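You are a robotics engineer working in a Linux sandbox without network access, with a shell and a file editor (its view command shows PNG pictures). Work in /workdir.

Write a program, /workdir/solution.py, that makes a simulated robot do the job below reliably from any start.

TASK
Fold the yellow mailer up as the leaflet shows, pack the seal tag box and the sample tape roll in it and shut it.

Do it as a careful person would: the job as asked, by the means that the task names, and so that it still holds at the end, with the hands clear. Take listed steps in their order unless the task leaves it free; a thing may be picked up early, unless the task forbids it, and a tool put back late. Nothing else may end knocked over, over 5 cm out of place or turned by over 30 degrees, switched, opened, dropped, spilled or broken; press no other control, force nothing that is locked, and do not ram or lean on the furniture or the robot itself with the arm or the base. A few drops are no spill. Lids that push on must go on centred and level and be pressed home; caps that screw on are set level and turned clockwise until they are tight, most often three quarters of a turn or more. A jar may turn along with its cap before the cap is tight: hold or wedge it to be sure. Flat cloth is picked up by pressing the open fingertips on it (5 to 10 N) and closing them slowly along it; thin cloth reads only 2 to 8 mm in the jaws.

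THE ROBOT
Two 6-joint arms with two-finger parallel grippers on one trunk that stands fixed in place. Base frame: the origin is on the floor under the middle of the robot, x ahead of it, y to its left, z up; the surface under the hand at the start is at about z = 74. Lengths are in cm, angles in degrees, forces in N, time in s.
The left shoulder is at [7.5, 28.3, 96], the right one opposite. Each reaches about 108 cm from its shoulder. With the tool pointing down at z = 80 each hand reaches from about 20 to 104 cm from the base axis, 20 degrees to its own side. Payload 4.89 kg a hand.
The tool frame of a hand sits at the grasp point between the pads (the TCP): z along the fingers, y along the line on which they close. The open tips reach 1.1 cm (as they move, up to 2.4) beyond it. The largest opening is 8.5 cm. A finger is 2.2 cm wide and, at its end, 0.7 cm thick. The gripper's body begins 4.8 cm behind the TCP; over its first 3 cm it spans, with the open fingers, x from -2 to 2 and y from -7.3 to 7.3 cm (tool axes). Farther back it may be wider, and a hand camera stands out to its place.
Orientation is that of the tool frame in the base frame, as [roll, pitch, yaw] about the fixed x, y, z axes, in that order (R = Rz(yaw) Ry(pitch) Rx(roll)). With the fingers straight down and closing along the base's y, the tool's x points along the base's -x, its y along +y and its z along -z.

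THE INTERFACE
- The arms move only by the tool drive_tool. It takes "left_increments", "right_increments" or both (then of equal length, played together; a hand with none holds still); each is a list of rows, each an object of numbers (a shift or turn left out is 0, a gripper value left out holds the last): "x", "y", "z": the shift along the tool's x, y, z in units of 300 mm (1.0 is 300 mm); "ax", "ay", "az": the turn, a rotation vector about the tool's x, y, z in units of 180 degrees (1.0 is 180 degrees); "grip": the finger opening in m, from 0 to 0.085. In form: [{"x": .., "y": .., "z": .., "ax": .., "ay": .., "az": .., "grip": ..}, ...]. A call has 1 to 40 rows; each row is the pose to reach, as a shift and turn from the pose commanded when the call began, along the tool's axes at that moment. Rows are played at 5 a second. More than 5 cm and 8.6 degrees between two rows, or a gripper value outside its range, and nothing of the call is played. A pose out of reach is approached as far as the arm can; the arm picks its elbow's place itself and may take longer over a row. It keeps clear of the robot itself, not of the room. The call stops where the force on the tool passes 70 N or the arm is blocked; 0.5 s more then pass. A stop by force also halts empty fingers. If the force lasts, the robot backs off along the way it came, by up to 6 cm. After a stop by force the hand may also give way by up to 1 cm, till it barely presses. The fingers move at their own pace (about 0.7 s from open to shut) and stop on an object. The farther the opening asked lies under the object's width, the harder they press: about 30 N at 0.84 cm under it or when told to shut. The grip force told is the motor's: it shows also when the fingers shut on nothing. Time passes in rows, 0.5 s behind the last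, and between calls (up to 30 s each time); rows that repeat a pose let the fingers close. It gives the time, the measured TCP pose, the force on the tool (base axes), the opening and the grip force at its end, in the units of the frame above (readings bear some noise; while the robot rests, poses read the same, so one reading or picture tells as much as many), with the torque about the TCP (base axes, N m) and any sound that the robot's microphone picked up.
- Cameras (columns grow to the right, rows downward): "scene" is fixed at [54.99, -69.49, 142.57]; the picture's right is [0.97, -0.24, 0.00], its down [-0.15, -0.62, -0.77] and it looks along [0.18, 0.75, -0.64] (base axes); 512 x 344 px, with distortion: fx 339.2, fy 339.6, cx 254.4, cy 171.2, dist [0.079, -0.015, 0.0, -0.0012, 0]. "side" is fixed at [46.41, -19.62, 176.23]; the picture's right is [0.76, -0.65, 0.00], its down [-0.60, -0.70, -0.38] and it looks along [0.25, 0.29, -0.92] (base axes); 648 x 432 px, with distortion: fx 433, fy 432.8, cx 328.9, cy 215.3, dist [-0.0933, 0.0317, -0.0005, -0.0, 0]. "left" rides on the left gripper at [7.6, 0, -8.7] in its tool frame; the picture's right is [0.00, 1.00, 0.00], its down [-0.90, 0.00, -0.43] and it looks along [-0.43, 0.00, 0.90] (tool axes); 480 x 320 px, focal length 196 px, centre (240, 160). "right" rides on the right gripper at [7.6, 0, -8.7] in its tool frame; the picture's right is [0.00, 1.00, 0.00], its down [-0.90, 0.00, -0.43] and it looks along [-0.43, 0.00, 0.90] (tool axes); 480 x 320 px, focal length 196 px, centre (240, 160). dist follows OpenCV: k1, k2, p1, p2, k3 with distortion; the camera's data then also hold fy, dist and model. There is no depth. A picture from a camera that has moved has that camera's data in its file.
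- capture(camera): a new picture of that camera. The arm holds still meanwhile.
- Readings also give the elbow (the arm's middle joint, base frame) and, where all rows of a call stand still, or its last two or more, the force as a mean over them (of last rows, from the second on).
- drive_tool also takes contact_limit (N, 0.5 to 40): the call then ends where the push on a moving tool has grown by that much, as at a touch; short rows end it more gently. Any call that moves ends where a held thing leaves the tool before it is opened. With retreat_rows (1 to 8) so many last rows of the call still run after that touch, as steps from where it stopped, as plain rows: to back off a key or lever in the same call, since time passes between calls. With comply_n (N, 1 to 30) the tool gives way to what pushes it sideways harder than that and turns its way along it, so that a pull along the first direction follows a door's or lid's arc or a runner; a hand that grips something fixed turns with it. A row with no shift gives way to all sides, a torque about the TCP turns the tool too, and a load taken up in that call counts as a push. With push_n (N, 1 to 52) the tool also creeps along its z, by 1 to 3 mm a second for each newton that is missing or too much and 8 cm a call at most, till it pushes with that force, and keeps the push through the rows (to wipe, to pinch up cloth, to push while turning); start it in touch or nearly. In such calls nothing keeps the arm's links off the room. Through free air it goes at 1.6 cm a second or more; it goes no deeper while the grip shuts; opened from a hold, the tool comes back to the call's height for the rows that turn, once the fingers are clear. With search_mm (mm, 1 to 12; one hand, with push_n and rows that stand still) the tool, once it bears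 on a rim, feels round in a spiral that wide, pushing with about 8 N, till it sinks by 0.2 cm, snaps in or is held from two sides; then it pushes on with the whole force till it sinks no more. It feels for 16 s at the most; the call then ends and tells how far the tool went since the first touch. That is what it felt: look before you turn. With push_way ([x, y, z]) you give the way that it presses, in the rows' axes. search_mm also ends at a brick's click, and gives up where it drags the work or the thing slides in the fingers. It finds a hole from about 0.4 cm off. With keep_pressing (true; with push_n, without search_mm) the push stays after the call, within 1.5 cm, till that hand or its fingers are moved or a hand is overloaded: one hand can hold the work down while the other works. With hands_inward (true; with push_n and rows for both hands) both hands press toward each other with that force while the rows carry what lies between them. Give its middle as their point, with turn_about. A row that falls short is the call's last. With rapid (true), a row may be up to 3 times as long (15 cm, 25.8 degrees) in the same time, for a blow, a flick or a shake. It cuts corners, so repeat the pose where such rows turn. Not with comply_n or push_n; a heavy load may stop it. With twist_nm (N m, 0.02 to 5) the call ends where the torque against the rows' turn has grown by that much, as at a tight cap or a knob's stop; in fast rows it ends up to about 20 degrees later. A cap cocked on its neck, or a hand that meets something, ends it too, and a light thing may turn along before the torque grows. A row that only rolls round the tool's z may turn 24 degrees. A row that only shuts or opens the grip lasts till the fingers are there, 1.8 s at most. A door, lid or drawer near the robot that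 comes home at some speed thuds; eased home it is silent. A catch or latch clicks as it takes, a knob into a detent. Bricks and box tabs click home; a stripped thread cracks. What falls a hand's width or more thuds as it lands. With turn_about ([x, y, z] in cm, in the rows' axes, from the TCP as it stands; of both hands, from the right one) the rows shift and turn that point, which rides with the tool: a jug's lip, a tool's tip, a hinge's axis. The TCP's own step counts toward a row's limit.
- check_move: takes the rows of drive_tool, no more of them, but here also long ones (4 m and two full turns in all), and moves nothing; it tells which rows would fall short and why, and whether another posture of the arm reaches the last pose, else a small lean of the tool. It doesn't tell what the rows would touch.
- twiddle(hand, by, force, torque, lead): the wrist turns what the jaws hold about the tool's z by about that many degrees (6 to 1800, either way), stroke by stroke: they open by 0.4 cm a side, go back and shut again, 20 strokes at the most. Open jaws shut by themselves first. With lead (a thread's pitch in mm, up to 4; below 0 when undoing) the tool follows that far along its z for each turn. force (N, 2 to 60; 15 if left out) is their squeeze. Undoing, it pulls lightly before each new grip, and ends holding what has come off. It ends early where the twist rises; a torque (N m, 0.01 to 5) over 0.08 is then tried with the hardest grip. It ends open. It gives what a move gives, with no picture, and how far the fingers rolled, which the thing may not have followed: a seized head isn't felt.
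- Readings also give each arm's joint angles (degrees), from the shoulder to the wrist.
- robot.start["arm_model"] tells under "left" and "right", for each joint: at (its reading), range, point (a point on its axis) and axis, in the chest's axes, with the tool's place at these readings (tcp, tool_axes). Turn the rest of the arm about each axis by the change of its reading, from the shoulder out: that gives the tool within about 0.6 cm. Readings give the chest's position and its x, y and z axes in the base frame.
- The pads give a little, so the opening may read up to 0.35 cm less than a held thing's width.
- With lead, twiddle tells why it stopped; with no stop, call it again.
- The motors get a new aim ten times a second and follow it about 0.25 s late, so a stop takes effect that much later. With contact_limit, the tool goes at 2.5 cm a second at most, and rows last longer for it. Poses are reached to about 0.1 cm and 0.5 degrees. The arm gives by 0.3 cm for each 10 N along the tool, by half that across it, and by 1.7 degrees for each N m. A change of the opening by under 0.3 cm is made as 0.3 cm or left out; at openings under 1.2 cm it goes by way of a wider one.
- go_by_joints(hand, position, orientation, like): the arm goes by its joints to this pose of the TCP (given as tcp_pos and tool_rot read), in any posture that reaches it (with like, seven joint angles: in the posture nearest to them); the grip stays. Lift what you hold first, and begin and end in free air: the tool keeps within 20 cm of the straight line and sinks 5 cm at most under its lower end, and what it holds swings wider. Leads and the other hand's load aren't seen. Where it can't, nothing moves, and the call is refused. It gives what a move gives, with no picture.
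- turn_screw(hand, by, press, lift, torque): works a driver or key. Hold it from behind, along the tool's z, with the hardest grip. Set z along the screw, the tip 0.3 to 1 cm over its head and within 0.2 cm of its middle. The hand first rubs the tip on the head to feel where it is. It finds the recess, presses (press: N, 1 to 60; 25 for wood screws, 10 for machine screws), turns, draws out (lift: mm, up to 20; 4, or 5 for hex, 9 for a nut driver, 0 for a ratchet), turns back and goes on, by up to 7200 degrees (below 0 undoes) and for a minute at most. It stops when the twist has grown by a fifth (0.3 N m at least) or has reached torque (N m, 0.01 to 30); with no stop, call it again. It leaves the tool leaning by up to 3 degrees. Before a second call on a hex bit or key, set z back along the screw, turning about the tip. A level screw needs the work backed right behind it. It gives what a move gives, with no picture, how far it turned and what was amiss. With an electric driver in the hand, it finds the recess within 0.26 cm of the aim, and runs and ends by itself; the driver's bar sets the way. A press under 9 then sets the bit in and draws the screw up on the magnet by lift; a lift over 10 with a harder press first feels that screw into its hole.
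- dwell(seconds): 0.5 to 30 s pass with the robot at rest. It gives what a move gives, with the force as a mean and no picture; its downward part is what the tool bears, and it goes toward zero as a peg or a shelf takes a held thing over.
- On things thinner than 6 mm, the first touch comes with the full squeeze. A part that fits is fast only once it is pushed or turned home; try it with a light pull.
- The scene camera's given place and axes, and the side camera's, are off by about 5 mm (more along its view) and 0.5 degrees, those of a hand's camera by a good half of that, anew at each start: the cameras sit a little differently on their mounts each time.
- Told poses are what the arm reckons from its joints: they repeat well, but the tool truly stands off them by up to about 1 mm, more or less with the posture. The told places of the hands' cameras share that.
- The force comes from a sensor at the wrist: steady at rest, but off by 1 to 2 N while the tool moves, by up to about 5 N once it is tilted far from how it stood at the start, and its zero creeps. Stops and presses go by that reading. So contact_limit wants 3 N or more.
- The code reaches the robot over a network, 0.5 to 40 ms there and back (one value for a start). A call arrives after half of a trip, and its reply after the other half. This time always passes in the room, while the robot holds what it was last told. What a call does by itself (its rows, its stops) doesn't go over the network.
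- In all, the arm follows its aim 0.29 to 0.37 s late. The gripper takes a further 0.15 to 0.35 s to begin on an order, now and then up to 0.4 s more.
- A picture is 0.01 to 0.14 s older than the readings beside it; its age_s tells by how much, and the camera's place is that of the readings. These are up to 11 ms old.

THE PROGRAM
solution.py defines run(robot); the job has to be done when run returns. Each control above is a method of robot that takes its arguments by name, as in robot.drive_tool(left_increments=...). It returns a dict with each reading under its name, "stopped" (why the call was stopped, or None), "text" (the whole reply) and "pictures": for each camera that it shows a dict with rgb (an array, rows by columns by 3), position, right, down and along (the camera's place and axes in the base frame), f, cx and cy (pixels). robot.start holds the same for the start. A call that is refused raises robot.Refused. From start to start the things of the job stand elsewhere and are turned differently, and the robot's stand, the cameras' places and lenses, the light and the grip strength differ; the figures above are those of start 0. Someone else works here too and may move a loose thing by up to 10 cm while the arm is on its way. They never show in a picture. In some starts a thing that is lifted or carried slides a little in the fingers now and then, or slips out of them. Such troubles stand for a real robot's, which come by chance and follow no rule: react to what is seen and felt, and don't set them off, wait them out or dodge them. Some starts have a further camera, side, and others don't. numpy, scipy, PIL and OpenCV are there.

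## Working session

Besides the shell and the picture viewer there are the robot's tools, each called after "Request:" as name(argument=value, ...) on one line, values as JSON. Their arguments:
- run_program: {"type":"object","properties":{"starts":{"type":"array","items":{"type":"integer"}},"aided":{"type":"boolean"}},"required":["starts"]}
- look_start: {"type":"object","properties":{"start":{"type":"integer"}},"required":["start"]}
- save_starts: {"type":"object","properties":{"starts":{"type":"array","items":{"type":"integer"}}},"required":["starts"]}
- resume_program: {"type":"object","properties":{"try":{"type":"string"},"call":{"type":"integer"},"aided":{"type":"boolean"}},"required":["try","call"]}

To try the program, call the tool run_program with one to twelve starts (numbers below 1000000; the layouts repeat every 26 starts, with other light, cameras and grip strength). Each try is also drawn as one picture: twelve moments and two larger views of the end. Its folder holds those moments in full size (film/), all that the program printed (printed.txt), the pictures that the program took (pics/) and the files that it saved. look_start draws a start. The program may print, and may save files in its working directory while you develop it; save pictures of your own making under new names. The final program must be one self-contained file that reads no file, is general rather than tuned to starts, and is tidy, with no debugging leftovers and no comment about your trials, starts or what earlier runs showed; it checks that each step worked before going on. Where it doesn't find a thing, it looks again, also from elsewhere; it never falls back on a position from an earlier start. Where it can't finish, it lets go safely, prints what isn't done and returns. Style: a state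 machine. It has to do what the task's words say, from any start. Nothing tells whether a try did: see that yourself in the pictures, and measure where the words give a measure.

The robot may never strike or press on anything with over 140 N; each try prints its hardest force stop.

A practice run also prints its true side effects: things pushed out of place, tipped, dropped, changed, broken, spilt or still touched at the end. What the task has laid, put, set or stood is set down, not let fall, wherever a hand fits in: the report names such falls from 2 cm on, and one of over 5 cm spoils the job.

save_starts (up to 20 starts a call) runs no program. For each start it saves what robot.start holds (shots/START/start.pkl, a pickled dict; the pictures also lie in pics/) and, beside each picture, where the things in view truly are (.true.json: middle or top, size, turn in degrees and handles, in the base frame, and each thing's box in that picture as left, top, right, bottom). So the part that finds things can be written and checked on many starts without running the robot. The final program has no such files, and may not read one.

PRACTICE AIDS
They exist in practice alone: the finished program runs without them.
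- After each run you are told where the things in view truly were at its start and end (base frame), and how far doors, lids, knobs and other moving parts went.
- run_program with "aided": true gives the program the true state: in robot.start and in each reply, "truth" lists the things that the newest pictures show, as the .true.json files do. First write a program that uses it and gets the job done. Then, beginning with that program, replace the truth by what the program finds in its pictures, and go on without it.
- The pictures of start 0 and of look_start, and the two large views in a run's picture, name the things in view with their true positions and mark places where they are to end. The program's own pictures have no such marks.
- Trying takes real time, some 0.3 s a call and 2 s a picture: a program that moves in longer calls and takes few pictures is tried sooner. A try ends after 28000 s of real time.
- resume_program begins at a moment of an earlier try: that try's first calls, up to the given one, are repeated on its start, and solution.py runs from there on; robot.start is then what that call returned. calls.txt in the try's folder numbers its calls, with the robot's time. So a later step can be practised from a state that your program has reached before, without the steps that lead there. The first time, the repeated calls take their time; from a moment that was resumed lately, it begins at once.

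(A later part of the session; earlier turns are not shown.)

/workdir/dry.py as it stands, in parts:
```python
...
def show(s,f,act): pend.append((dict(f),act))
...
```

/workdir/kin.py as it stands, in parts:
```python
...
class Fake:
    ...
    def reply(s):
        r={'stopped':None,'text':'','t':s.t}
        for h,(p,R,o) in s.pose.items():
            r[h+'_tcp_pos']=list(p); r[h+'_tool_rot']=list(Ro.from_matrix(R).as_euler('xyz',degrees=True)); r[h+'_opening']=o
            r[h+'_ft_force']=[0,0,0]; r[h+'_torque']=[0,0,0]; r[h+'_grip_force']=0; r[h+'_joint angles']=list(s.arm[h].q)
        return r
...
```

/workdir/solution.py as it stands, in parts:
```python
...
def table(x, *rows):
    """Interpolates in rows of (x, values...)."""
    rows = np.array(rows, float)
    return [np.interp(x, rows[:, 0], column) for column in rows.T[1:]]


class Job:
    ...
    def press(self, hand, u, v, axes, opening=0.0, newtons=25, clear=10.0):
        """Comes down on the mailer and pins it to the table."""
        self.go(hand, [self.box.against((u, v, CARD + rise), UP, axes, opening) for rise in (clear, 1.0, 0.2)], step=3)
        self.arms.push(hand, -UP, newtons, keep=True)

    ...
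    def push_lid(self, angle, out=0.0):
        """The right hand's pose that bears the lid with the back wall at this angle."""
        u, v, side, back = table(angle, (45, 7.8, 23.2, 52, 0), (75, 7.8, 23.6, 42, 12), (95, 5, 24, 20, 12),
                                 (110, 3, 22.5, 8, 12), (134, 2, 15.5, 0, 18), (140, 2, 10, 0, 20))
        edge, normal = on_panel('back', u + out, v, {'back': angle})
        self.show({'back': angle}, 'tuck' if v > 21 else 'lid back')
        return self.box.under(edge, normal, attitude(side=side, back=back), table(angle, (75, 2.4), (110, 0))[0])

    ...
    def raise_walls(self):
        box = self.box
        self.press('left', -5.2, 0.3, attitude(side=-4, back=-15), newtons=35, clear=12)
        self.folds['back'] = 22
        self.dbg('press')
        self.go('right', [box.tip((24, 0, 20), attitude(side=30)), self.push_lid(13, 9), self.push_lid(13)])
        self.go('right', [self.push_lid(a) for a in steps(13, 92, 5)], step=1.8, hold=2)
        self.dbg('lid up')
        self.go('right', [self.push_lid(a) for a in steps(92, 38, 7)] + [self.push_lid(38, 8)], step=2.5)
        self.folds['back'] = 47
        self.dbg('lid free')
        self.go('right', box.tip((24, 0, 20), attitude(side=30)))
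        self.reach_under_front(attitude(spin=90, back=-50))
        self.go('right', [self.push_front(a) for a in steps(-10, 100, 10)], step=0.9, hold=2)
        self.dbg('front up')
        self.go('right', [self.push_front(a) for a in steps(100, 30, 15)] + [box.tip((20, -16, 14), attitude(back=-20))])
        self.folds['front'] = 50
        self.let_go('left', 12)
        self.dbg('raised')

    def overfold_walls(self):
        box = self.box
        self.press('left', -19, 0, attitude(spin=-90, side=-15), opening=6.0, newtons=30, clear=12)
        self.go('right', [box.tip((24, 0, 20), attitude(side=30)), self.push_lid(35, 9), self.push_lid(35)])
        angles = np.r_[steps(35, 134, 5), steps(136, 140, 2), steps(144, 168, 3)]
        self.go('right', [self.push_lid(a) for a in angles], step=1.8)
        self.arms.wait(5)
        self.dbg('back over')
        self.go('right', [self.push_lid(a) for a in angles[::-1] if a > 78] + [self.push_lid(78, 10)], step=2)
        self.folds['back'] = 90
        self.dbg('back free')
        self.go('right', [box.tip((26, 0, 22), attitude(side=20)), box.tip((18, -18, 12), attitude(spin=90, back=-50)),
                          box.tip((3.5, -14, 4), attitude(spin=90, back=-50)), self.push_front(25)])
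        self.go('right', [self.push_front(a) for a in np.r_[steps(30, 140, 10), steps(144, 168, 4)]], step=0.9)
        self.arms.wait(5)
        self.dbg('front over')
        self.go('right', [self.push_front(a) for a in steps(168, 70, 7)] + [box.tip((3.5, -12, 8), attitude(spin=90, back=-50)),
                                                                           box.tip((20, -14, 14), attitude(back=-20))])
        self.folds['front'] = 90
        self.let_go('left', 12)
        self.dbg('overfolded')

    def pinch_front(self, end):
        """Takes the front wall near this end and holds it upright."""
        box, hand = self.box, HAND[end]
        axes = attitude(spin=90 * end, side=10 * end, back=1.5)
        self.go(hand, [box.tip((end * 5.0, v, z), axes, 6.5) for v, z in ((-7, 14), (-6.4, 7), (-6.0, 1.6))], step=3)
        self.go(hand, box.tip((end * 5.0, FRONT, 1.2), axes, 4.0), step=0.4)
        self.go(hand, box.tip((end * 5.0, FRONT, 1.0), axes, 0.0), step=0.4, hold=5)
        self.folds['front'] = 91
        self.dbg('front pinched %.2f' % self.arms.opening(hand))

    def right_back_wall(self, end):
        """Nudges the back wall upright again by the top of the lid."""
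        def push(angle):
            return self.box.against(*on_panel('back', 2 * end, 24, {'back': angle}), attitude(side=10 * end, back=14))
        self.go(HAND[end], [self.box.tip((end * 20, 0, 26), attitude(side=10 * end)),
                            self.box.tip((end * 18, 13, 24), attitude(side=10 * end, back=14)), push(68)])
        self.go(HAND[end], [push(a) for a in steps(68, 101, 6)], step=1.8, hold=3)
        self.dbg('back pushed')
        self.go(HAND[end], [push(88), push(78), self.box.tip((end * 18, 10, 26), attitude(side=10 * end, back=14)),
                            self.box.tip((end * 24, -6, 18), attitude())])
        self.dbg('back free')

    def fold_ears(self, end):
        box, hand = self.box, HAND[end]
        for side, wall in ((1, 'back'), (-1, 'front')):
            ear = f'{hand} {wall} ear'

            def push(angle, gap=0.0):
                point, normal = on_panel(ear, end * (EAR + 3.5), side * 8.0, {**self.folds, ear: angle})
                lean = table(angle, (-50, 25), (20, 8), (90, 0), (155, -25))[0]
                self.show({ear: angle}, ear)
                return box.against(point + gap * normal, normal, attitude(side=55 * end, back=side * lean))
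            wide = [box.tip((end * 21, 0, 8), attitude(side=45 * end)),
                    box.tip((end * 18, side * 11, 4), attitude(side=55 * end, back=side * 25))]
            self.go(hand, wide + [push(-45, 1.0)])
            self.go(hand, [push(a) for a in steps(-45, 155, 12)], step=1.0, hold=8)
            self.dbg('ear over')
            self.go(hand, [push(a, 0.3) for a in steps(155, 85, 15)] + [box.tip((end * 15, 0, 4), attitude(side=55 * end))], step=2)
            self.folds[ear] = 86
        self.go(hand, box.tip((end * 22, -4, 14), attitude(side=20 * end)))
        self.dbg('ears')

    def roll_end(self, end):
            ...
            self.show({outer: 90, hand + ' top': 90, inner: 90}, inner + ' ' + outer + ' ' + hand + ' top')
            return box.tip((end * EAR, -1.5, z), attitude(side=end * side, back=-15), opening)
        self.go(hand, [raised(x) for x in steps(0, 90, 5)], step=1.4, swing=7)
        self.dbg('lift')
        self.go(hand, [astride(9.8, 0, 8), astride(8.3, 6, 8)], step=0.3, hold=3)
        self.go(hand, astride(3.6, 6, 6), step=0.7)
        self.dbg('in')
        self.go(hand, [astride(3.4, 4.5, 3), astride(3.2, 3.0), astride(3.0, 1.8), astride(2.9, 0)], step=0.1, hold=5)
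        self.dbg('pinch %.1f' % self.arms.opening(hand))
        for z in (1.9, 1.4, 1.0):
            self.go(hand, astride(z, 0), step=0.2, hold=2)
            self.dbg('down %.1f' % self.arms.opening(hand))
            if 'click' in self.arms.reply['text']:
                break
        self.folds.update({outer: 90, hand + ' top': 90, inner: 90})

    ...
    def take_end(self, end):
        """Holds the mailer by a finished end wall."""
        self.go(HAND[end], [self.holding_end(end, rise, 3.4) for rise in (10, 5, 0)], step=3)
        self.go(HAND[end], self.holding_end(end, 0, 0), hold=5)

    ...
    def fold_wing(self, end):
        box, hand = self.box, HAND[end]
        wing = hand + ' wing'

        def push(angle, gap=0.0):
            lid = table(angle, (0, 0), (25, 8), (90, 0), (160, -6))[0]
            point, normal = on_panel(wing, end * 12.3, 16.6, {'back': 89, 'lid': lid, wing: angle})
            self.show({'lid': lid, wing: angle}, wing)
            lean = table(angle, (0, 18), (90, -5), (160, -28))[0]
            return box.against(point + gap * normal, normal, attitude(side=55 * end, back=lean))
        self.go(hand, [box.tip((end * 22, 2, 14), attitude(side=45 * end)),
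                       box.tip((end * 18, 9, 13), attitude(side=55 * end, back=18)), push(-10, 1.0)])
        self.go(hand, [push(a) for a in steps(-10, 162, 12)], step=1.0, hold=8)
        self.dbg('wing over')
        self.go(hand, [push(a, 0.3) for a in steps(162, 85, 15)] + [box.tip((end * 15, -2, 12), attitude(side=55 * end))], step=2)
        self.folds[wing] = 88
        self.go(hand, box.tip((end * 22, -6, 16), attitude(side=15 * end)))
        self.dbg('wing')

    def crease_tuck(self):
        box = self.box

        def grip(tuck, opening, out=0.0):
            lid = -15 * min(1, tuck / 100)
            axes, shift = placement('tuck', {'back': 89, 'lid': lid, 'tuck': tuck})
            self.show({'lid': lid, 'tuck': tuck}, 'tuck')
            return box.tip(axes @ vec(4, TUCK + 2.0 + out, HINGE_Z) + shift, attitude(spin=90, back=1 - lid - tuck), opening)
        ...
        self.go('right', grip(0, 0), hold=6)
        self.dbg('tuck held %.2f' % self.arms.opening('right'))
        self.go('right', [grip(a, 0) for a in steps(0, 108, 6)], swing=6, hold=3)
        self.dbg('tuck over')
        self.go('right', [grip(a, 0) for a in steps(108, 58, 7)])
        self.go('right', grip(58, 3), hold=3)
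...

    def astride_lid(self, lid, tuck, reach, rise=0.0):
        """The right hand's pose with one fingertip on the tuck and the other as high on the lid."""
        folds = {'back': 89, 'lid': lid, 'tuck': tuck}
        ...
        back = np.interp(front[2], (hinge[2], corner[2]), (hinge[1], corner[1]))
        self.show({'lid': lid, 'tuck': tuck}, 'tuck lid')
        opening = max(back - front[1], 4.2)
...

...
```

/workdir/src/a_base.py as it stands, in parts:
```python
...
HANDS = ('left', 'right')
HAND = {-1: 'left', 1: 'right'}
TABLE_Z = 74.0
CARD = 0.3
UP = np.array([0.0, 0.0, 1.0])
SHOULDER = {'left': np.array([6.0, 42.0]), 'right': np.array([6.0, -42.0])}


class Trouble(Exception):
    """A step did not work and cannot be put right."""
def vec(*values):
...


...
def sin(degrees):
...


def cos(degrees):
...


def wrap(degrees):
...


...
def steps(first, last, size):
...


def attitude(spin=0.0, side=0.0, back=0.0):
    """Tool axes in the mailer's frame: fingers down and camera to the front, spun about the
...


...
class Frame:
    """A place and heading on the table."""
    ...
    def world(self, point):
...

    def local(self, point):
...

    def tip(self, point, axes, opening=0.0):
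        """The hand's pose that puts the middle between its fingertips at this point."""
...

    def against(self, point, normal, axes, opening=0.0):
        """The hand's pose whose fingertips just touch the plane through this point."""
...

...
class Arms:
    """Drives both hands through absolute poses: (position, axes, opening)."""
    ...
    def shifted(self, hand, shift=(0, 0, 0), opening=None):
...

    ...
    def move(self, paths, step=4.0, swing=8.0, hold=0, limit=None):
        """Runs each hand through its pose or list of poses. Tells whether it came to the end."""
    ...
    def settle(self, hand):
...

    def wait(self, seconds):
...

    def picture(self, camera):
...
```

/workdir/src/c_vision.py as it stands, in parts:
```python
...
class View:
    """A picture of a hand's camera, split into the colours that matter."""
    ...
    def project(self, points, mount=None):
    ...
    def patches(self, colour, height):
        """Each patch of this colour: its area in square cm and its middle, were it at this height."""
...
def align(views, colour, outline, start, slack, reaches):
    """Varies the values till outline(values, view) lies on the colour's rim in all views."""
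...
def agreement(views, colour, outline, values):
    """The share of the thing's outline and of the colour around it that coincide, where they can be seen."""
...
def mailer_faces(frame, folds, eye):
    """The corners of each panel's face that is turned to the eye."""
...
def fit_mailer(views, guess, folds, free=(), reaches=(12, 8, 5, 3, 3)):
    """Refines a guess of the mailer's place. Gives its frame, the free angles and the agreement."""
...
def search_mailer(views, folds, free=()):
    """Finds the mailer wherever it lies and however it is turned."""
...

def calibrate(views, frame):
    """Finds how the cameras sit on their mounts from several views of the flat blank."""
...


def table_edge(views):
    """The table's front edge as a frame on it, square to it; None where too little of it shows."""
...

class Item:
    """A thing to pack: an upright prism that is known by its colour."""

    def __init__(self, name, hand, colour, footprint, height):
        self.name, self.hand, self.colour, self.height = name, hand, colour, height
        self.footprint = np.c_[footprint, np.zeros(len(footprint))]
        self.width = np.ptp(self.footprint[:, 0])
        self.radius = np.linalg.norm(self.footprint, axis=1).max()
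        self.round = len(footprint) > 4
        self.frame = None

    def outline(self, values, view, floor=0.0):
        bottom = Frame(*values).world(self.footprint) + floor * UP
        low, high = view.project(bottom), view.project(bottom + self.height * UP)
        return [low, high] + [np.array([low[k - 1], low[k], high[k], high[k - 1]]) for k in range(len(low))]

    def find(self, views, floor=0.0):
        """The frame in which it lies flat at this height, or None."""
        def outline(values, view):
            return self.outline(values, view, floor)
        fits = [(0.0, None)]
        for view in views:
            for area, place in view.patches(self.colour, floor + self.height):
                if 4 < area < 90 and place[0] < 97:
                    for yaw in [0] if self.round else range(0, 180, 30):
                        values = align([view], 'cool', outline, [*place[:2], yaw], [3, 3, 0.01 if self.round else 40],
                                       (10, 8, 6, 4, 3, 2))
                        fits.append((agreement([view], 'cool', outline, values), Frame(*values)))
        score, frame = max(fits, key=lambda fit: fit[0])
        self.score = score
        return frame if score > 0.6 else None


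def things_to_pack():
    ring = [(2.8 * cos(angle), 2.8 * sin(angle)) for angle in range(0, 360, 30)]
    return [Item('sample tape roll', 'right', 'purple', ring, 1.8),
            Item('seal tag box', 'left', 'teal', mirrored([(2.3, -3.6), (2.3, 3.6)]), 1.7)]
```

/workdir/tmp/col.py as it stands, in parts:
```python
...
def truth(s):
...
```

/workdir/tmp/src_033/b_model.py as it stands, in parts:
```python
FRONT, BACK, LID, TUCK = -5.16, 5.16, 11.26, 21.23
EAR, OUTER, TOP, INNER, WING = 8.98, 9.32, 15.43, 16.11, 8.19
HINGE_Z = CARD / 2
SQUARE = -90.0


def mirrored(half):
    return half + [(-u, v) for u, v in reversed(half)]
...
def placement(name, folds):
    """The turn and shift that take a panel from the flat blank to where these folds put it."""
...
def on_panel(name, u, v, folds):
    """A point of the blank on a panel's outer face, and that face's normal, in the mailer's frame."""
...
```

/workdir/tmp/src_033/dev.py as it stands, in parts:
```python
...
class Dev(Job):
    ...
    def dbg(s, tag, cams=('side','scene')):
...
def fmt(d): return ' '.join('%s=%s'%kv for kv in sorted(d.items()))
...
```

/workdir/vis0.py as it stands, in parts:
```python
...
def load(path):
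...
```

View /workdir/tmp/lay0.png

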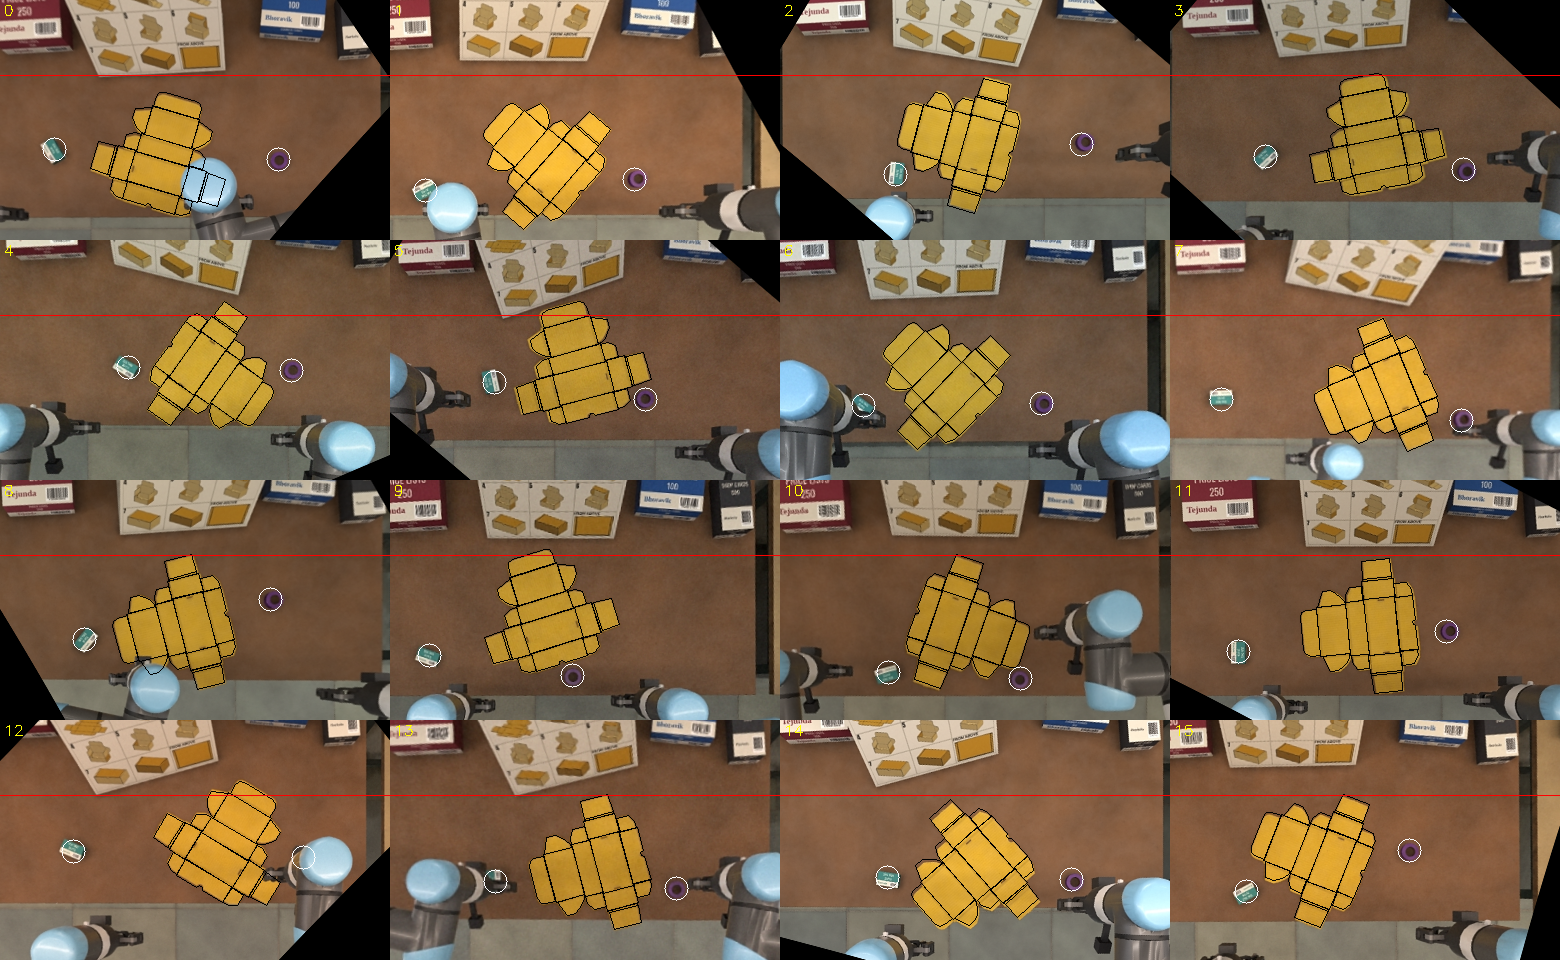

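View /workdir/tmp/lay1.png

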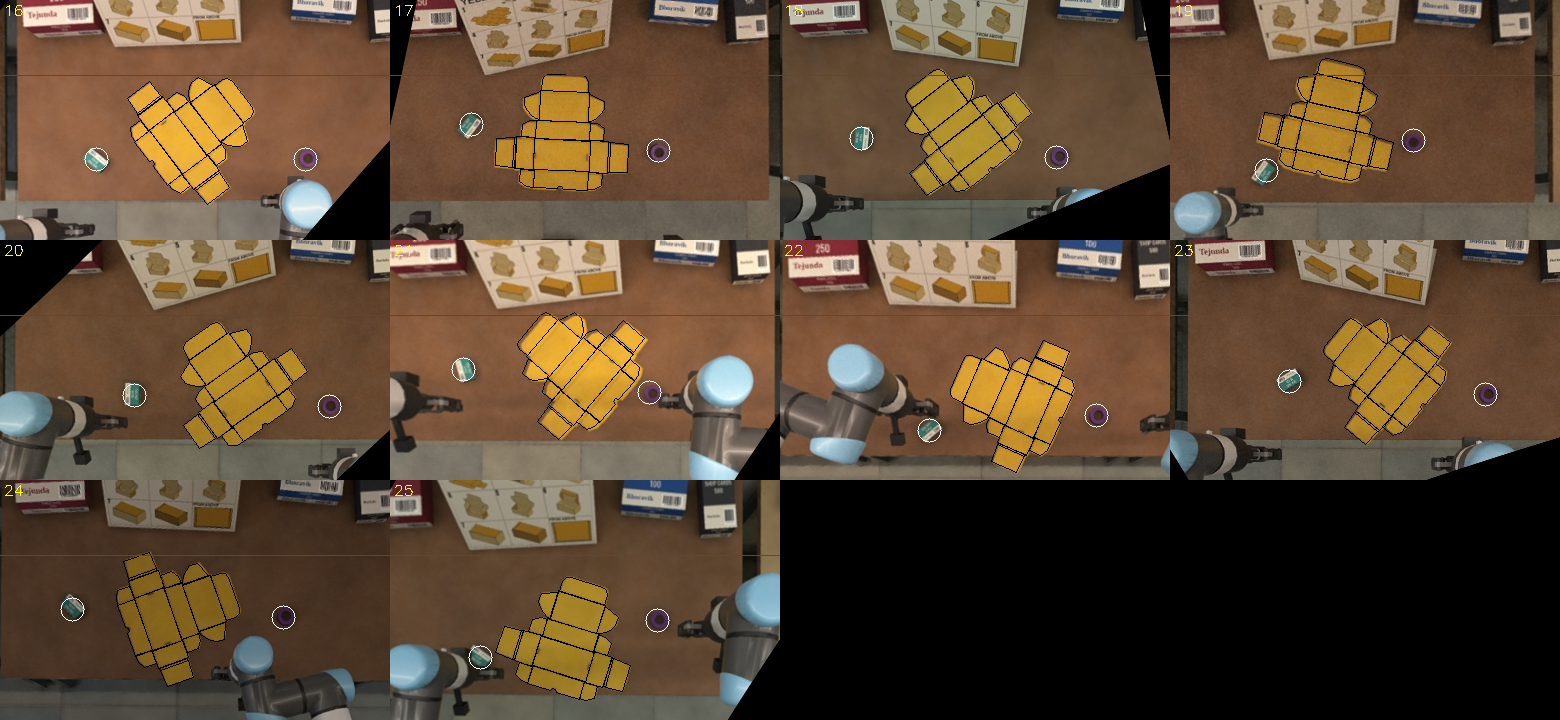

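```bash
cd /workdir; cp -r src tmp/src_034pre
cat > src/d_job.py <<'E'
def table(x, *rows):
    """Interpolates in rows of (x, values...)."""
    rows = np.array(rows, float)
    return [np.interp(x, rows[:, 0], column) for column in rows.T[1:]]


class Skills:
    """The motions that the job is made of, in the frame of the mailer as it was last seen."""

    def __init__(self, robot):
        self.arms = Arms(robot)
        self.mount = {hand: np.zeros(6) for hand in HANDS}
        self.box = self.edge = None
        self.folds = {}

    def go(self, hand, path, **options):
        return self.arms.move({hand: path}, **options)

    def look(self, poses):
        """Takes these hands to their poses and a picture with each."""
        self.arms.move(poses, hold=2)
        views = [View(hand, self.arms.picture(hand), self.mount[hand], self.arms.aim) for hand in poses]
        self.record(views)
        return views

    def overview(self, x=68.0, y=0.0):
        middle = Frame(x, y, SQUARE)
        return self.look({HAND[end]: middle.tip((16 * end, 0, 36), attitude(back=8)) for end in ENDS})

    def station(self, inset):
        """The mailer's frame with its middle this far in from the table's edge, square to it."""
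        return Frame(*self.edge.world((0, inset, 0))[:2], self.edge.yaw)

    def watch_pose(self, end):
        return self.box.tip((end * 19, 0, 22), attitude(spin=45 * end, side=5 * end))

    def press(self, hand, u, v, axes, opening=0.0, newtons=25, clear=10.0):
        """Comes down on the mailer and pins it to the table."""
        self.go(hand, [self.box.against((u, v, CARD + rise), UP, axes, opening) for rise in (clear, 1.0, 0.2)], step=3)
        self.arms.push(hand, -UP, newtons, keep=True)

    def let_go(self, hand, rise=10.0):
        self.arms.settle(hand)
        self.go(hand, [self.arms.shifted(hand, lift * UP) for lift in (0.7, 1.4, 3.0)])
        self.arms.settle(hand)
        self.go(hand, self.arms.shifted(hand, (rise - 2) * UP), step=3)

    def slide(self, goals):
        """Slides the flat blank through these frames under two fingertips."""
        frames = [self.box] + goals
        across = turn(UP, SQUARE - self.box.yaw - wrap(goals[-1].yaw - self.box.yaw) / 2) @ vec(9, 0, 0)
        tracks = {end: [frame.world(PIVOT + end * across) for frame in frames] for end in ENDS}
        for track in tracks.values():
            way = track[-1] - track[-2]
            track.append(track[-1] + 0.55 * way / max(np.linalg.norm(way), 0.3))

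        def follow(stages, **options):
            self.arms.move({HAND[end]: [Frame(*track[k][:2], SQUARE).against(
                (0, 0, CARD + rise), UP, attitude(side=12 * end, back=-12)) for k, rise in stages]
                for end, track in tracks.items()}, **options)
        follow([(0, 10), (0, 1.0)])
        follow([(0, -0.7)], step=0.6, hold=1)
        follow([(k + 1, -0.7) for k in range(len(frames))], step=1.0, hold=2)
        follow([(-1, 0.0), (-1, 0.6)])
        follow([(-1, 10)])
        self.box = goals[-1]

    def grip_pose(self, item, frame, rise, spare):
        """The hand's pose round a thing in this frame, raised so far and with so much room in the jaws."""
        position, axes, _ = frame.tip((0, 0, 0.6 + rise), attitude(back=-13), item.width)
        return position, axes, min(item.width + spare, 8.5)

    def has_grip(self, item):
        return self.arms.reply[item.hand + '_grip_force'] > 8 and abs(self.arms.opening(item.hand) - item.width) < 0.6

    def pick(self, item):
        """Grips a thing, provided that it still lies where it was seen."""
        frame = item.find(self.look({item.hand: self.grip_pose(item, item.frame, 11, 2.8)}))
        if frame is None or np.linalg.norm(frame.origin - item.frame.origin) > 3:
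            return False
        item.frame = frame
        self.go(item.hand, [self.grip_pose(item, frame, rise, 2.8) for rise in (9, 2.0)], step=3)
        if self.go(item.hand, self.grip_pose(item, frame, 0, 2.8), limit=8):
            self.go(item.hand, self.grip_pose(item, frame, 0, -0.45), hold=5)
        self.dbg('grip %.2f %.1f' % (self.arms.opening(item.hand), self.arms.reply[item.hand + '_grip_force']), ())
        return self.has_grip(item)

    def carry(self, item, stages):
        """Takes the held thing through these (frame, rise) and sets it down under the last."""
        poses = [self.grip_pose(item, frame, rise, -0.45) for frame, rise in stages]
        held = self.go(item.hand, poses[:-1], step=2.5) and self.has_grip(item)
        self.dbg('carried %.2f %.1f' % (self.arms.opening(item.hand), self.arms.reply[item.hand + '_grip_force']), ())
        if held:
            self.go(item.hand, poses[-1], step=0.3, limit=5)
        return held

    def release(self, item, spare, rise):
        self.go(item.hand, self.arms.shifted(item.hand, opening=min(item.width + spare, 8.5)), hold=3)
        self.go(item.hand, self.arms.shifted(item.hand, -rise * self.arms.aim[item.hand][1][:, 2]), step=2.5)

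    def reach_under_front(self, axes):
        self.go('right', [self.box.tip(point, axes) for point in
                          ((18, -18, 12), (5, -16, 3), (3.5, -14, -2.4), (3.5, -10.2, -2.4))], step=3.5)

    def crease_back_wall(self):
        box = self.box
        self.press('left', -3, 9.0, attitude(side=-15), newtons=20)
        axes = attitude(spin=90, back=-50)
        self.reach_under_front(axes)

        def lift(angle):
            along, normal = vec(0, -cos(angle), sin(angle)), vec(0, -sin(angle), -cos(angle))
            return box.against(vec(3.5, BACK, 0) + 15 * along, normal, axes)
        self.go('right', [lift(a) for a in steps(0, 50, 5)], step=1.5, hold=3)
        self.go('right', [lift(a) for a in steps(50, 10, 8)], step=2.5)
        self.go('right', [box.tip((3.5, -17, 3), axes), box.tip((20, -17, 16), axes)])
        self.let_go('left', 12)
        self.folds['back'] = 22

    def push_lid(self, angle, out=0.0):
        """The right hand's pose that bears the lid with the back wall at this angle."""
        u, v, side, back = table(angle, (45, 7.8, 23.2, 52, 0), (75, 7.8, 23.6, 42, 12), (95, 5, 24, 20, 12),
                                 (110, 3, 22.5, 8, 12), (134, 2, 15.5, 0, 18), (140, 2, 10, 0, 20))
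        edge, normal = on_panel('back', u + out, v, {'back': angle})
        self.show({'back': angle}, 'tuck' if v > 21 else 'lid back')
        return self.box.under(edge, normal, attitude(side=side, back=back), table(angle, (75, 2.4), (110, 0))[0])

    def push_front(self, angle):
        self.show({'front': angle}, 'front')
        return self.box.against(*on_panel('front', 4.0, -9.9, {'front': angle}), attitude(spin=90, side=8, back=-50))

    def raise_walls(self):
        box, under = self.box, self.folds['back'] - 9
        self.press('left', -5.2, 0.3, attitude(side=-4, back=-15), newtons=35, clear=12)
        self.go('right', [box.tip((24, 0, 20), attitude(side=30)), self.push_lid(under, 9), self.push_lid(under)])
        self.go('right', [self.push_lid(a) for a in steps(under, 92, 5)], step=1.8, hold=2)
        self.dbg('lid up')
        self.go('right', [self.push_lid(a) for a in steps(92, 38, 7)] + [self.push_lid(38, 8)], step=2.5)
        self.folds['back'] = 47
        self.go('right', box.tip((24, 0, 20), attitude(side=30)))
        self.reach_under_front(attitude(spin=90, back=-50))
        self.go('right', [self.push_front(a) for a in steps(-10, 100, 10)], step=0.9, hold=2)
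        self.dbg('front up')
        self.go('right', [self.push_front(a) for a in steps(100, 30, 15)] + [box.tip((20, -16, 14), attitude(back=-20))])
        self.folds['front'] = 48
        self.let_go('left', 12)

    def overfold_back_wall(self):
        box, under = self.box, self.folds['back'] - 12
        self.press('left', -19, 0, attitude(spin=-90, side=-15), opening=6.0, newtons=30, clear=12)
        self.go('right', [box.tip((24, 0, 20), attitude(side=30)), self.push_lid(under, 9), self.push_lid(under)])
        angles = np.r_[steps(under, 134, 5), steps(136, 140, 2), steps(144, 168, 3)]
        self.go('right', [self.push_lid(a) for a in angles], step=1.8)
        self.arms.wait(5)
        self.dbg('back over')
        self.go('right', [self.push_lid(a) for a in angles[::-1] if a > 78] + [self.push_lid(78, 10)], step=2)
        self.folds['back'] = 92
        self.let_go('left', 12)

    def holding_front(self, end, angle, opening, out=0.0):
        """The pose of this end's hand astride the front wall, with the wall at this angle."""
        axes, shift = placement('front', {'front': angle})
        self.show({'front': angle}, 'front')
        return self.box.tip(axes @ vec(5 * end, FRONT - 1.5 - out, HINGE_Z) + shift,
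                            attitude(spin=90 * end, side=10 * end, back=angle - 90), opening)

    def take_front(self, end):
        """Takes the front wall near this end and holds it upright."""
        hand, rest = HAND[end], self.folds['front']
        self.go(hand, [self.holding_front(end, rest, 4, out) for out in (14, 7, 0.6)], step=3)
        self.go(hand, self.holding_front(end, rest, 0), hold=6)
        self.go(hand, [self.holding_front(end, a, 0) for a in steps(rest, 91.5, 6)], swing=6, hold=2)
        self.folds['front'] = 91
        self.dbg('front pinched %.2f' % self.arms.opening(hand))

    def leave_front(self, end, rest):
        """Eases the front wall back to where it rests and lets go of it."""
        hand = HAND[end]
        self.go(hand, [self.holding_front(end, a, 0) for a in steps(91.5, rest, 7)])
        self.go(hand, self.arms.shifted(hand, opening=3.0), hold=3)
        self.go(hand, [self.holding_front(end, rest, 3.0, out) for out in (7, 14)], step=3)
        self.folds['front'] = rest

    def drag(self, hand, goal):
        """Takes the mailer, which this hand grips, along the table to the goal."""
        position, axes, opening = self.arms.aim[hand]
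        self.go(hand, (goal.world(self.box.local(position)), goal.axes @ self.box.axes.T @ axes, opening),
                step=0.8, swing=2, hold=2)
        self.box = goal

    def right_back_wall(self, end):
        """Nudges the back wall upright again by the top of the lid."""
        def push(angle):
            return self.box.against(*on_panel('back', 2 * end, 24, {'back': angle}), attitude(side=10 * end, back=14))
        self.go(HAND[end], [self.box.tip((end * 20, 0, 26), attitude(side=10 * end)),
                            self.box.tip((end * 18, 13, 24), attitude(side=10 * end, back=14)), push(68)])
        self.go(HAND[end], [push(a) for a in steps(68, 97, 6)], step=1.8, hold=3)
        self.dbg('back pushed')
        self.go(HAND[end], [push(88), push(78), self.box.tip((end * 18, 10, 26), attitude(side=10 * end, back=14)),
                            self.box.tip((end * 24, -6, 18), attitude())])
        self.dbg('back free')

    def fold_ears(self, end):
        box, hand = self.box, HAND[end]
        for side, wall in ((1, 'back'), (-1, 'front')):
            ear = f'{hand} {wall} ear'

            def push(angle, gap=0.0):
                point, normal = on_panel(ear, end * (EAR + 3.5), side * 8.0, {**self.folds, ear: angle})
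                lean = table(angle, (-50, 25), (20, 8), (90, 0), (155, -25))[0]
                self.show({ear: angle}, ear)
                return box.against(point + gap * normal, normal, attitude(side=55 * end, back=side * lean))
            wide = [box.tip((end * 21, 0, 8), attitude(side=45 * end)),
                    box.tip((end * 18, side * 11, 4), attitude(side=55 * end, back=side * 25))]
            self.go(hand, wide + [push(-45, 1.0)])
            self.go(hand, [push(a) for a in steps(-45, 155, 12)], step=1.0, hold=8)
            self.dbg('ear over')
            self.go(hand, [push(a, 0.3) for a in steps(155, 85, 15)] + [box.tip((end * 15, 0, 4), attitude(side=55 * end))], step=2)
            self.folds[ear] = 86
        self.go(hand, box.tip((end * 22, -4, 14), attitude(side=20 * end)))

    def roll_end(self, end):
        """Lifts the end flap from under the table's edge, rolls it over the ears and presses its tab home."""
        box, hand = self.box, HAND[end]
        outer, top, inner = (f'{hand} {part}' for part in ('outer', 'top', 'inner'))
        axes = attitude(spin=90 * end, back=-55)
        self.go(hand, [box.tip((end * 20, v, z), axes) for v, z in ((-11, 12), (-9, 2), (-8, -2.6), (-5, -2.4))], step=3)
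        if not self.go(hand, box.tip((end * 20, -4.0, -2.4), axes), limit=8):
            raise Trouble('edge')

        def raised(angle):
            spin, side, back, u, v = table(angle, (35, 90, 0, -55, 20, -4.8), (60, 70, 30, -45, 20, -4.8),
                                           (75, 35, 25, -28, 20.3, -3.2), (90, 0, 12, -15, 20.6, -1.5))
            self.show({outer: angle}, inner)
            return box.under(*on_panel(outer, end * u, v, {outer: angle}), attitude(end * spin, end * side, back), 1.8)

        def astride(z, opening, side=0.0):
            self.show({outer: 90, top: 90, inner: 90}, inner + ' ' + outer + ' ' + top)
            return box.tip((end * EAR, -1.5, z), attitude(side=end * side, back=-15), opening)
        self.go(hand, [raised(x) for x in steps(0, 90, 5)], step=1.4, swing=7)
        self.dbg('lift')
        self.go(hand, [astride(9.8, 0, 8), astride(8.3, 6, 8)], step=0.3, hold=3)
        self.go(hand, astride(3.6, 6, 6), step=0.7)
        self.dbg('in')
        for _ in range(3):
            self.go(hand, [astride(3.6, 4.5, 3), astride(3.6, 3.0), astride(3.5, 1.8), astride(3.5, 0)], step=0.1, hold=5)
            self.dbg('pinch %.1f' % self.arms.opening(hand))
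            if self.arms.opening(hand) < 1.3:
                break
        clicked = False
        for z in (2.9, 2.4, 1.9, 1.4, 1.0):
            self.go(hand, astride(z, 0), step=0.2, hold=2)
            clicked = 'click' in self.arms.reply['text']
            self.dbg('down %.1f %.1f' % (z, self.arms.opening(hand)), ('side',) if clicked or z == 1.0 else ())
            if clicked:
                break
        self.folds.update({outer: 90, top: 90, inner: 90})
        self.go(hand, self.arms.shifted(hand, 0.8 * UP, 2.6), hold=3)
        self.go(hand, astride(10, 2.6), step=2)
        return clicked

    def holding_end(self, end, rise, opening):
        return self.box.tip((end * EAR, -1.6 - 0.4 * rise, 3.2 + rise), attitude(back=-25), opening)

    def take_end(self, end):
        """Holds the mailer by a finished end wall."""
        self.go(HAND[end], [self.holding_end(end, rise, 3.4) for rise in (10, 5, 0)], step=3)
        self.go(HAND[end], self.holding_end(end, 0, 0), hold=5)

    def leave_end(self, end):
        self.go(HAND[end], self.holding_end(end, 0, 2.6), hold=3)
        self.go(HAND[end], [self.holding_end(end, 5, 2.6), self.box.tip((end * 24, -8, 16), attitude(back=-10))], step=3)

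    def fold_wing(self, end):
        box, hand = self.box, HAND[end]
        wing = hand + ' wing'

        def push(angle, gap=0.0):
            lid = table(angle, (0, 0), (25, 8), (90, 0), (160, -6))[0]
            point, normal = on_panel(wing, end * 12.3, 16.6, {'back': 89, 'lid': lid, wing: angle})
            self.show({'lid': lid, wing: angle}, wing)
            lean = table(angle, (0, 18), (90, -5), (160, -28))[0]
            return box.against(point + gap * normal, normal, attitude(side=55 * end, back=lean))
        self.go(hand, [box.tip((end * 22, 2, 14), attitude(side=45 * end)),
                       box.tip((end * 18, 9, 13), attitude(side=55 * end, back=18)), push(-10, 1.0)])
        self.go(hand, [push(a) for a in steps(-10, 162, 12)], step=1.0, hold=8)
        self.dbg('wing over')
        self.go(hand, [push(a, 0.3) for a in steps(162, 85, 15)] + [box.tip((end * 15, -2, 12), attitude(side=55 * end))], step=2)
        self.folds[wing] = 88
        self.go(hand, box.tip((end * 22, -6, 16), attitude(side=15 * end)))

    def crease_tuck(self):
        box = self.box

        def grip(tuck, opening, out=0.0):
            lid = -15 * min(1, tuck / 100)
            axes, shift = placement('tuck', {'back': 89, 'lid': lid, 'tuck': tuck})
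            self.show({'lid': lid, 'tuck': tuck}, 'tuck')
            return box.tip(axes @ vec(4, TUCK + 2.0 + out, HINGE_Z) + shift, attitude(spin=90, back=1 - lid - tuck), opening)
        self.go('right', [box.tip((16, -2, 26), attitude(spin=45)), grip(0, 5, 6), grip(0, 5)], step=3)
        self.go('right', grip(0, 0), hold=6)
        self.dbg('tuck held %.2f' % self.arms.opening('right'), ())
        self.go('right', [grip(a, 0) for a in steps(0, 108, 6)], swing=6, hold=3)
        self.dbg('tuck over')
        self.go('right', [grip(a, 0) for a in steps(108, 58, 7)])
        self.go('right', grip(58, 3), hold=3)
        self.go('right', grip(58, 3, 6), step=2)
        self.folds['tuck'] = 56

    def astride_lid(self, lid, tuck, reach, rise=0.0):
        """The right hand's pose with one fingertip on the tuck and the other as high on the lid."""
        folds = {'back': 89, 'lid': lid, 'tuck': tuck}
        front = on_panel('tuck', 0, TUCK + reach, folds)[0]
        hinge, corner = (on_panel('lid', 0, v, folds)[0] for v in (LID, TUCK))
        back = np.interp(front[2], (hinge[2], corner[2]), (hinge[1], corner[1]))
        self.show({'lid': lid, 'tuck': tuck}, 'tuck lid')
        opening = max(back - front[1], 4.2)
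        return self.box.tip((0, front[1] + opening / 2, front[2] + rise), attitude(spin=90), opening)

    def shut_lid(self):
        box = self.box

        def spanning(z):
            return box.tip((0, -1.9, z), attitude(spin=90), 8.2)
        self.go('right', [box.tip((6, -2, 27), attitude(spin=90, back=-20), 4), self.astride_lid(0, 56, 3.8, 4)])
        stages = [(0, 56, 3.8), (4, 75, 3.8), (9, 92, 3.8), (15, 108, 3.8)] + [(a, 112, 3.4) for a in steps(20, 42, 5)]
        self.go('right', [self.astride_lid(*stage) for stage in stages], step=0.7)
        self.dbg('lid 42')
        stages = (48, 120, 3.0), (55, 122, 3.0), (61, 119, 3.0), (66, 114, 2.9), (70, 110, 2.6)
        self.go('right', [self.astride_lid(*stage, rise=-0.3) for stage in stages], step=0.25, hold=2)
        self.dbg('lid 70')
        self.go('right', spanning(6.8), step=0.3, hold=3)
        self.dbg('opened')
        self.go('right', spanning(5.6), step=0.15, hold=2)
        self.dbg('down')
        self.go('right', spanning(12), step=0.7)
        self.folds.update({'lid': 91, 'tuck': 88})
E
cat > src/e_states.py <<'E'
class Job(Skills):
    """The state machine: each state does one step, checks it and names the next state."""

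    def __init__(self, robot):
        super().__init__(robot)
        self.items = things_to_pack()
        self.calibrated = False

    def survey(self):
        views = []
        for x, y in (68, 0), (62, -16), (62, 16), (76, 0):
            views += self.overview(x, y)
            self.box, _, match = search_mailer(views, {})
            self.edge = table_edge(views)
            for item in self.items:
                item.frame = item.find(views)
            self.cmp('survey %.2f' % match, items=True)
            if match > 0.85 and self.edge and all(item.frame for item in self.items):
                break
        else:
            raise Trouble('the mailer, the things to pack or the table\'s edge cannot be seen')
        if self.in_the_way():
            return 'park'
        goal = self.station(6.5)
        placed = np.all(np.abs(goal.local(self.box.origin)) < (2.5, 0.6, 1)) and abs(wrap(self.box.yaw - goal.yaw)) < 2
        return 'calibrate' if placed else 'turn'

    def lane(self):
        """The least and the greatest y that the blank will sweep over."""
        ys = np.concatenate(mailer_faces(self.box, {}, 300 * UP))[:, 1]
        return min(ys.min(), -SWEEP - 2), max(ys.max(), SWEEP + 2)

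    def in_the_way(self):
        low, high = self.lane()
        return [item for item in self.items if low - item.radius - 1.5 < item.frame.y < high + item.radius + 1.5]

    def park(self):
        for item in self.in_the_way():
            low, high = self.lane()
            y = high + item.radius + 5 if item.hand == 'left' else low - item.radius - 5
            spot = Frame(np.clip(item.frame.x, self.edge.x + 12, 76), y, SQUARE)
            if self.pick(item):
                self.carry(item, [(item.frame, 1.0), (spot, 1.0), (spot, -0.1)])
            self.release(item, 2.8, 10)
        return 'survey'

    def turn(self):
        goal, goals = self.station(6.5), []
        swing = wrap(goal.yaw - self.box.yaw)
        part = swing / np.ceil(abs(swing) / 70 + 1e-6)
        if abs(swing) > 8:
            for yaw in steps(self.box.yaw, self.box.yaw + part, 6):
                goals.append(Frame(*(vec(FAR_LIMIT - SWEEP, 0, 0) - turn(UP, yaw) @ PIVOT)[:2], yaw))
        self.slide(goals + [goal] if part == swing else goals)
        return 'survey'

    def calibrate(self):
        views = self.overview()
        for spin, u, v, z, side in (90, 13, 4, 20, 0), (-60, 22, 4, 24, 10):
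            views += self.look({HAND[end]: self.box.tip((u * end, v, z), attitude(spin * end, side * end)) for end in ENDS})
        self.box, self.mount = calibrate(views, self.box)
        for view in views:
            view.mount = self.mount[view.hand]
        self.edge = table_edge(views)
        self.cmp('calibrated %s %s' % (self.mount['left'], self.mount['right']))
        return 'crease'

    def inspect(self, *free):
        views = self.look({HAND[end]: self.watch_pose(end) for end in ENDS})
        self.box, angles, match = fit_mailer(views, self.box, self.folds, free)
        self.folds.update(angles)
        self.cmp('inspect %.2f %s' % (match, fmt({k: round(v) for k, v in angles.items()})))
        return views

    def crease(self):
        self.crease_back_wall()
        self.inspect('back', 'front')
        return 'walls'

    def walls(self):
        self.raise_walls()
        self.inspect('back', 'front')
        return 'overfold'

    def overfold(self):
        self.overfold_back_wall()
        self.inspect('back', 'front')
        return 'ears'

    def ears(self):
        for end in ENDS:
            self.take_front(-end)
            self.fold_ears(end)
            self.leave_front(-end, 52)
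            self.inspect('back', 'front')
        return 'first_end'

    def first_end(self):
        self.take_front(-1)
        self.drag('left', self.station(2.3))
        self.right_back_wall(1)
        self.roll_end(1)
        self.leave_front(-1, 90)
        self.inspect('back', 'front')
        return 'second_end'

    def second_end(self):
        self.take_end(1)
        self.drag('right', self.station(2.3))
        self.roll_end(-1)
        self.go('left', self.watch_pose(-1))
        self.drag('right', self.station(8.0))
        self.leave_end(1)
        self.inspect('back', 'lid')
        return 'pack'

    def pack(self):
        box = self.box
        for item, end, u in zip(self.items, (1, -1), (1.6, -2.0)):
            def inside(u, v=0.2):
                return Frame(*box.world((u, v, 0))[:2], box.yaw)
            if self.pick(item):
                beside = inside(15 * end, -2.0)
                self.carry(item, [(item.frame, 1.0), (beside, 1.0), (beside, 7.6), (inside(u, -1.0), 7.6),
                                  (inside(u), 3.0), (inside(u), 1.2), (inside(u), CARD - 0.1)])
            self.release(item, 0.8, 3)
            if item.round:
                axes = attitude(back=-13)
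                self.go(item.hand, [box.tip((u, -0.3, 4), axes), box.tip((-2.6, -0.3, 4), axes)], step=1.2, hold=2)
                self.go(item.hand, [box.tip((-2.6, 0.2, 1.0), axes), box.tip((1.4, 0.2, 1.0), axes), box.tip((0.8, 0.2, 1.2), axes)], step=0.8)
            self.go(item.hand, [self.arms.shifted(item.hand, -9 * self.arms.aim[item.hand][1][:, 2]), self.watch_pose(end)], step=3)
            self.dbg('packed')
        self.inspect('back', 'lid')
        self.look({'left': box.tip((-2, 2, 12), attitude(back=-10), 8.0)})
        self.go('left', self.watch_pose(-1))
        return 'wings'

    def wings(self):
        for end in ENDS[::-1]:
            self.take_end(-end)
            self.fold_wing(end)
            self.leave_end(-end)
        self.inspect('lid')
        return 'tuck'

    def tuck(self):
        self.take_end(-1)
        self.crease_tuck()
        self.leave_end(-1)
        self.inspect('lid', 'tuck')
        return 'lid'

    def lid(self):
        self.shut_lid()
        self.inspect('lid')
        return 'done'
E
python3 - <<'E'
import re
p='/workdir/src/a_base.py'; s=open(p).read()
s=s.replace("HAND = {-1: 'left', 1: 'right'}","ENDS = (-1, 1)\nHAND = dict(zip(ENDS, HANDS))").replace("SHOULDER = {'left': np.array([6.0, 42.0]), 'right': np.array([6.0, -42.0])}\n","")
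open(p,'w').write(s)
p='/workdir/src/b_model.py'; s=open(p).read()
s=s.replace("SQUARE = -90.0\n","SQUARE = -90.0\nPIVOT, SWEEP = vec(0, 3.6, 0), 23.7\nFAR_LIMIT = 96.0\n")
open(p,'w').write(s)
p='/workdir/src/c_vision.py'; s=open(p).read()
i=s.index('class Item:')
s=s[:i]+'''class Item:
    """A thing to pack: an upright prism, solid or hollow, that is known by its colour."""

    def __init__(self, name, hand, colour, footprint, height, bore=0.0):
        self.name, self.hand, self.colour, self.height, self.bore = name, hand, colour, height, bore
        self.footprint = np.c_[footprint, np.zeros(len(footprint))]
        self.width = np.ptp(self.footprint[:, 0])
        self.radius = np.linalg.norm(self.footprint, axis=1).max()
        self.round = bore > 0
        self.frame = None

    def outline(self, values, view, floor=0.0):
        frame = Frame(*values)
        low, high, inner = (view.project(frame.world(self.footprint * scale + (floor + rise) * UP))
                            for scale, rise in ((1, 0), (1, self.height), (self.bore / self.width, self.height)))
        if not self.round:
            return [high] + [np.array([low[k - 1], low[k], high[k], high[k - 1]]) for k in range(len(low))]
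        near = frame.local(view.position)
        return [np.array([rim[k - 1], rim[k], high[k], high[k - 1]]) for k in range(len(low)) for rim in (inner, low)
                if rim is inner or (self.footprint[k] + self.footprint[k - 1]) @ near > 0]

    def find(self, views, floor=0.0):
        """The frame in which it lies flat at this height, or None."""
        def outline(values, view):
            return self.outline(values, view, floor)
        fits = [(0.0, None)]
        for view in views:
            for area, place in view.patches(self.colour, floor + self.height):
                if 4 < area < 90 and place[0] < FAR_LIMIT:
                    for yaw in [SQUARE] if self.round else range(-180, 0, 30):
                        values = align([view], 'cool', outline, [*place[:2], yaw], [3, 3, 0.01 if self.round else 40],
                                       (10, 8, 6, 4, 3, 2))
                        fits.append((agreement([view], 'cool', outline, values), Frame(*values[:2], values[2] % 180 - 180)))
        score, frame = max(fits, key=lambda fit: fit[0])
        self.score = score
        return frame if score > 0.55 else None


def things_to_pack():
    ring = [(2.8 * cos(angle), 2.8 * sin(angle)) for angle in range(0, 360, 30)]
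    return [Item('sample tape roll', 'right', 'purple', ring, 1.8, bore=3.3),
            Item('seal tag box', 'left', 'teal', mirrored([(2.3, -3.6), (2.3, 3.6)]), 1.7)]
'''
open(p,'w').write(s)
E
python3 - <<'E'
import cv2,numpy as np,json,glob,sys
sys.path[:0]=['/workdir','/workdir/tmp']
import vis0; from col import truth
T=[]
for s in (0,3,5,9,15,19,21,24):
    c=vis0.load(f'/workdir/shots/{s}/pics/000_right.png') if glob.glob(f'/workdir/shots/{s}/pics/000_right.png') else None
    q=vis0.project(c,np.array(truth(s)['sample tape roll']['centre'])).astype(int)
    im=cv2.copyMakeBorder(c['rgb'],30,30,30,30,0)[q[1]+5:q[1]+55,q[0]+5:q[0]+55]; T.append(cv2.resize(im[:,:,::-1],None,fx=3,fy=3,interpolation=cv2.INTER_CUBIC))
cv2.imwrite('/workdir/tmp/a.png',np.hstack(T))
E
```

```text
(no output)
```

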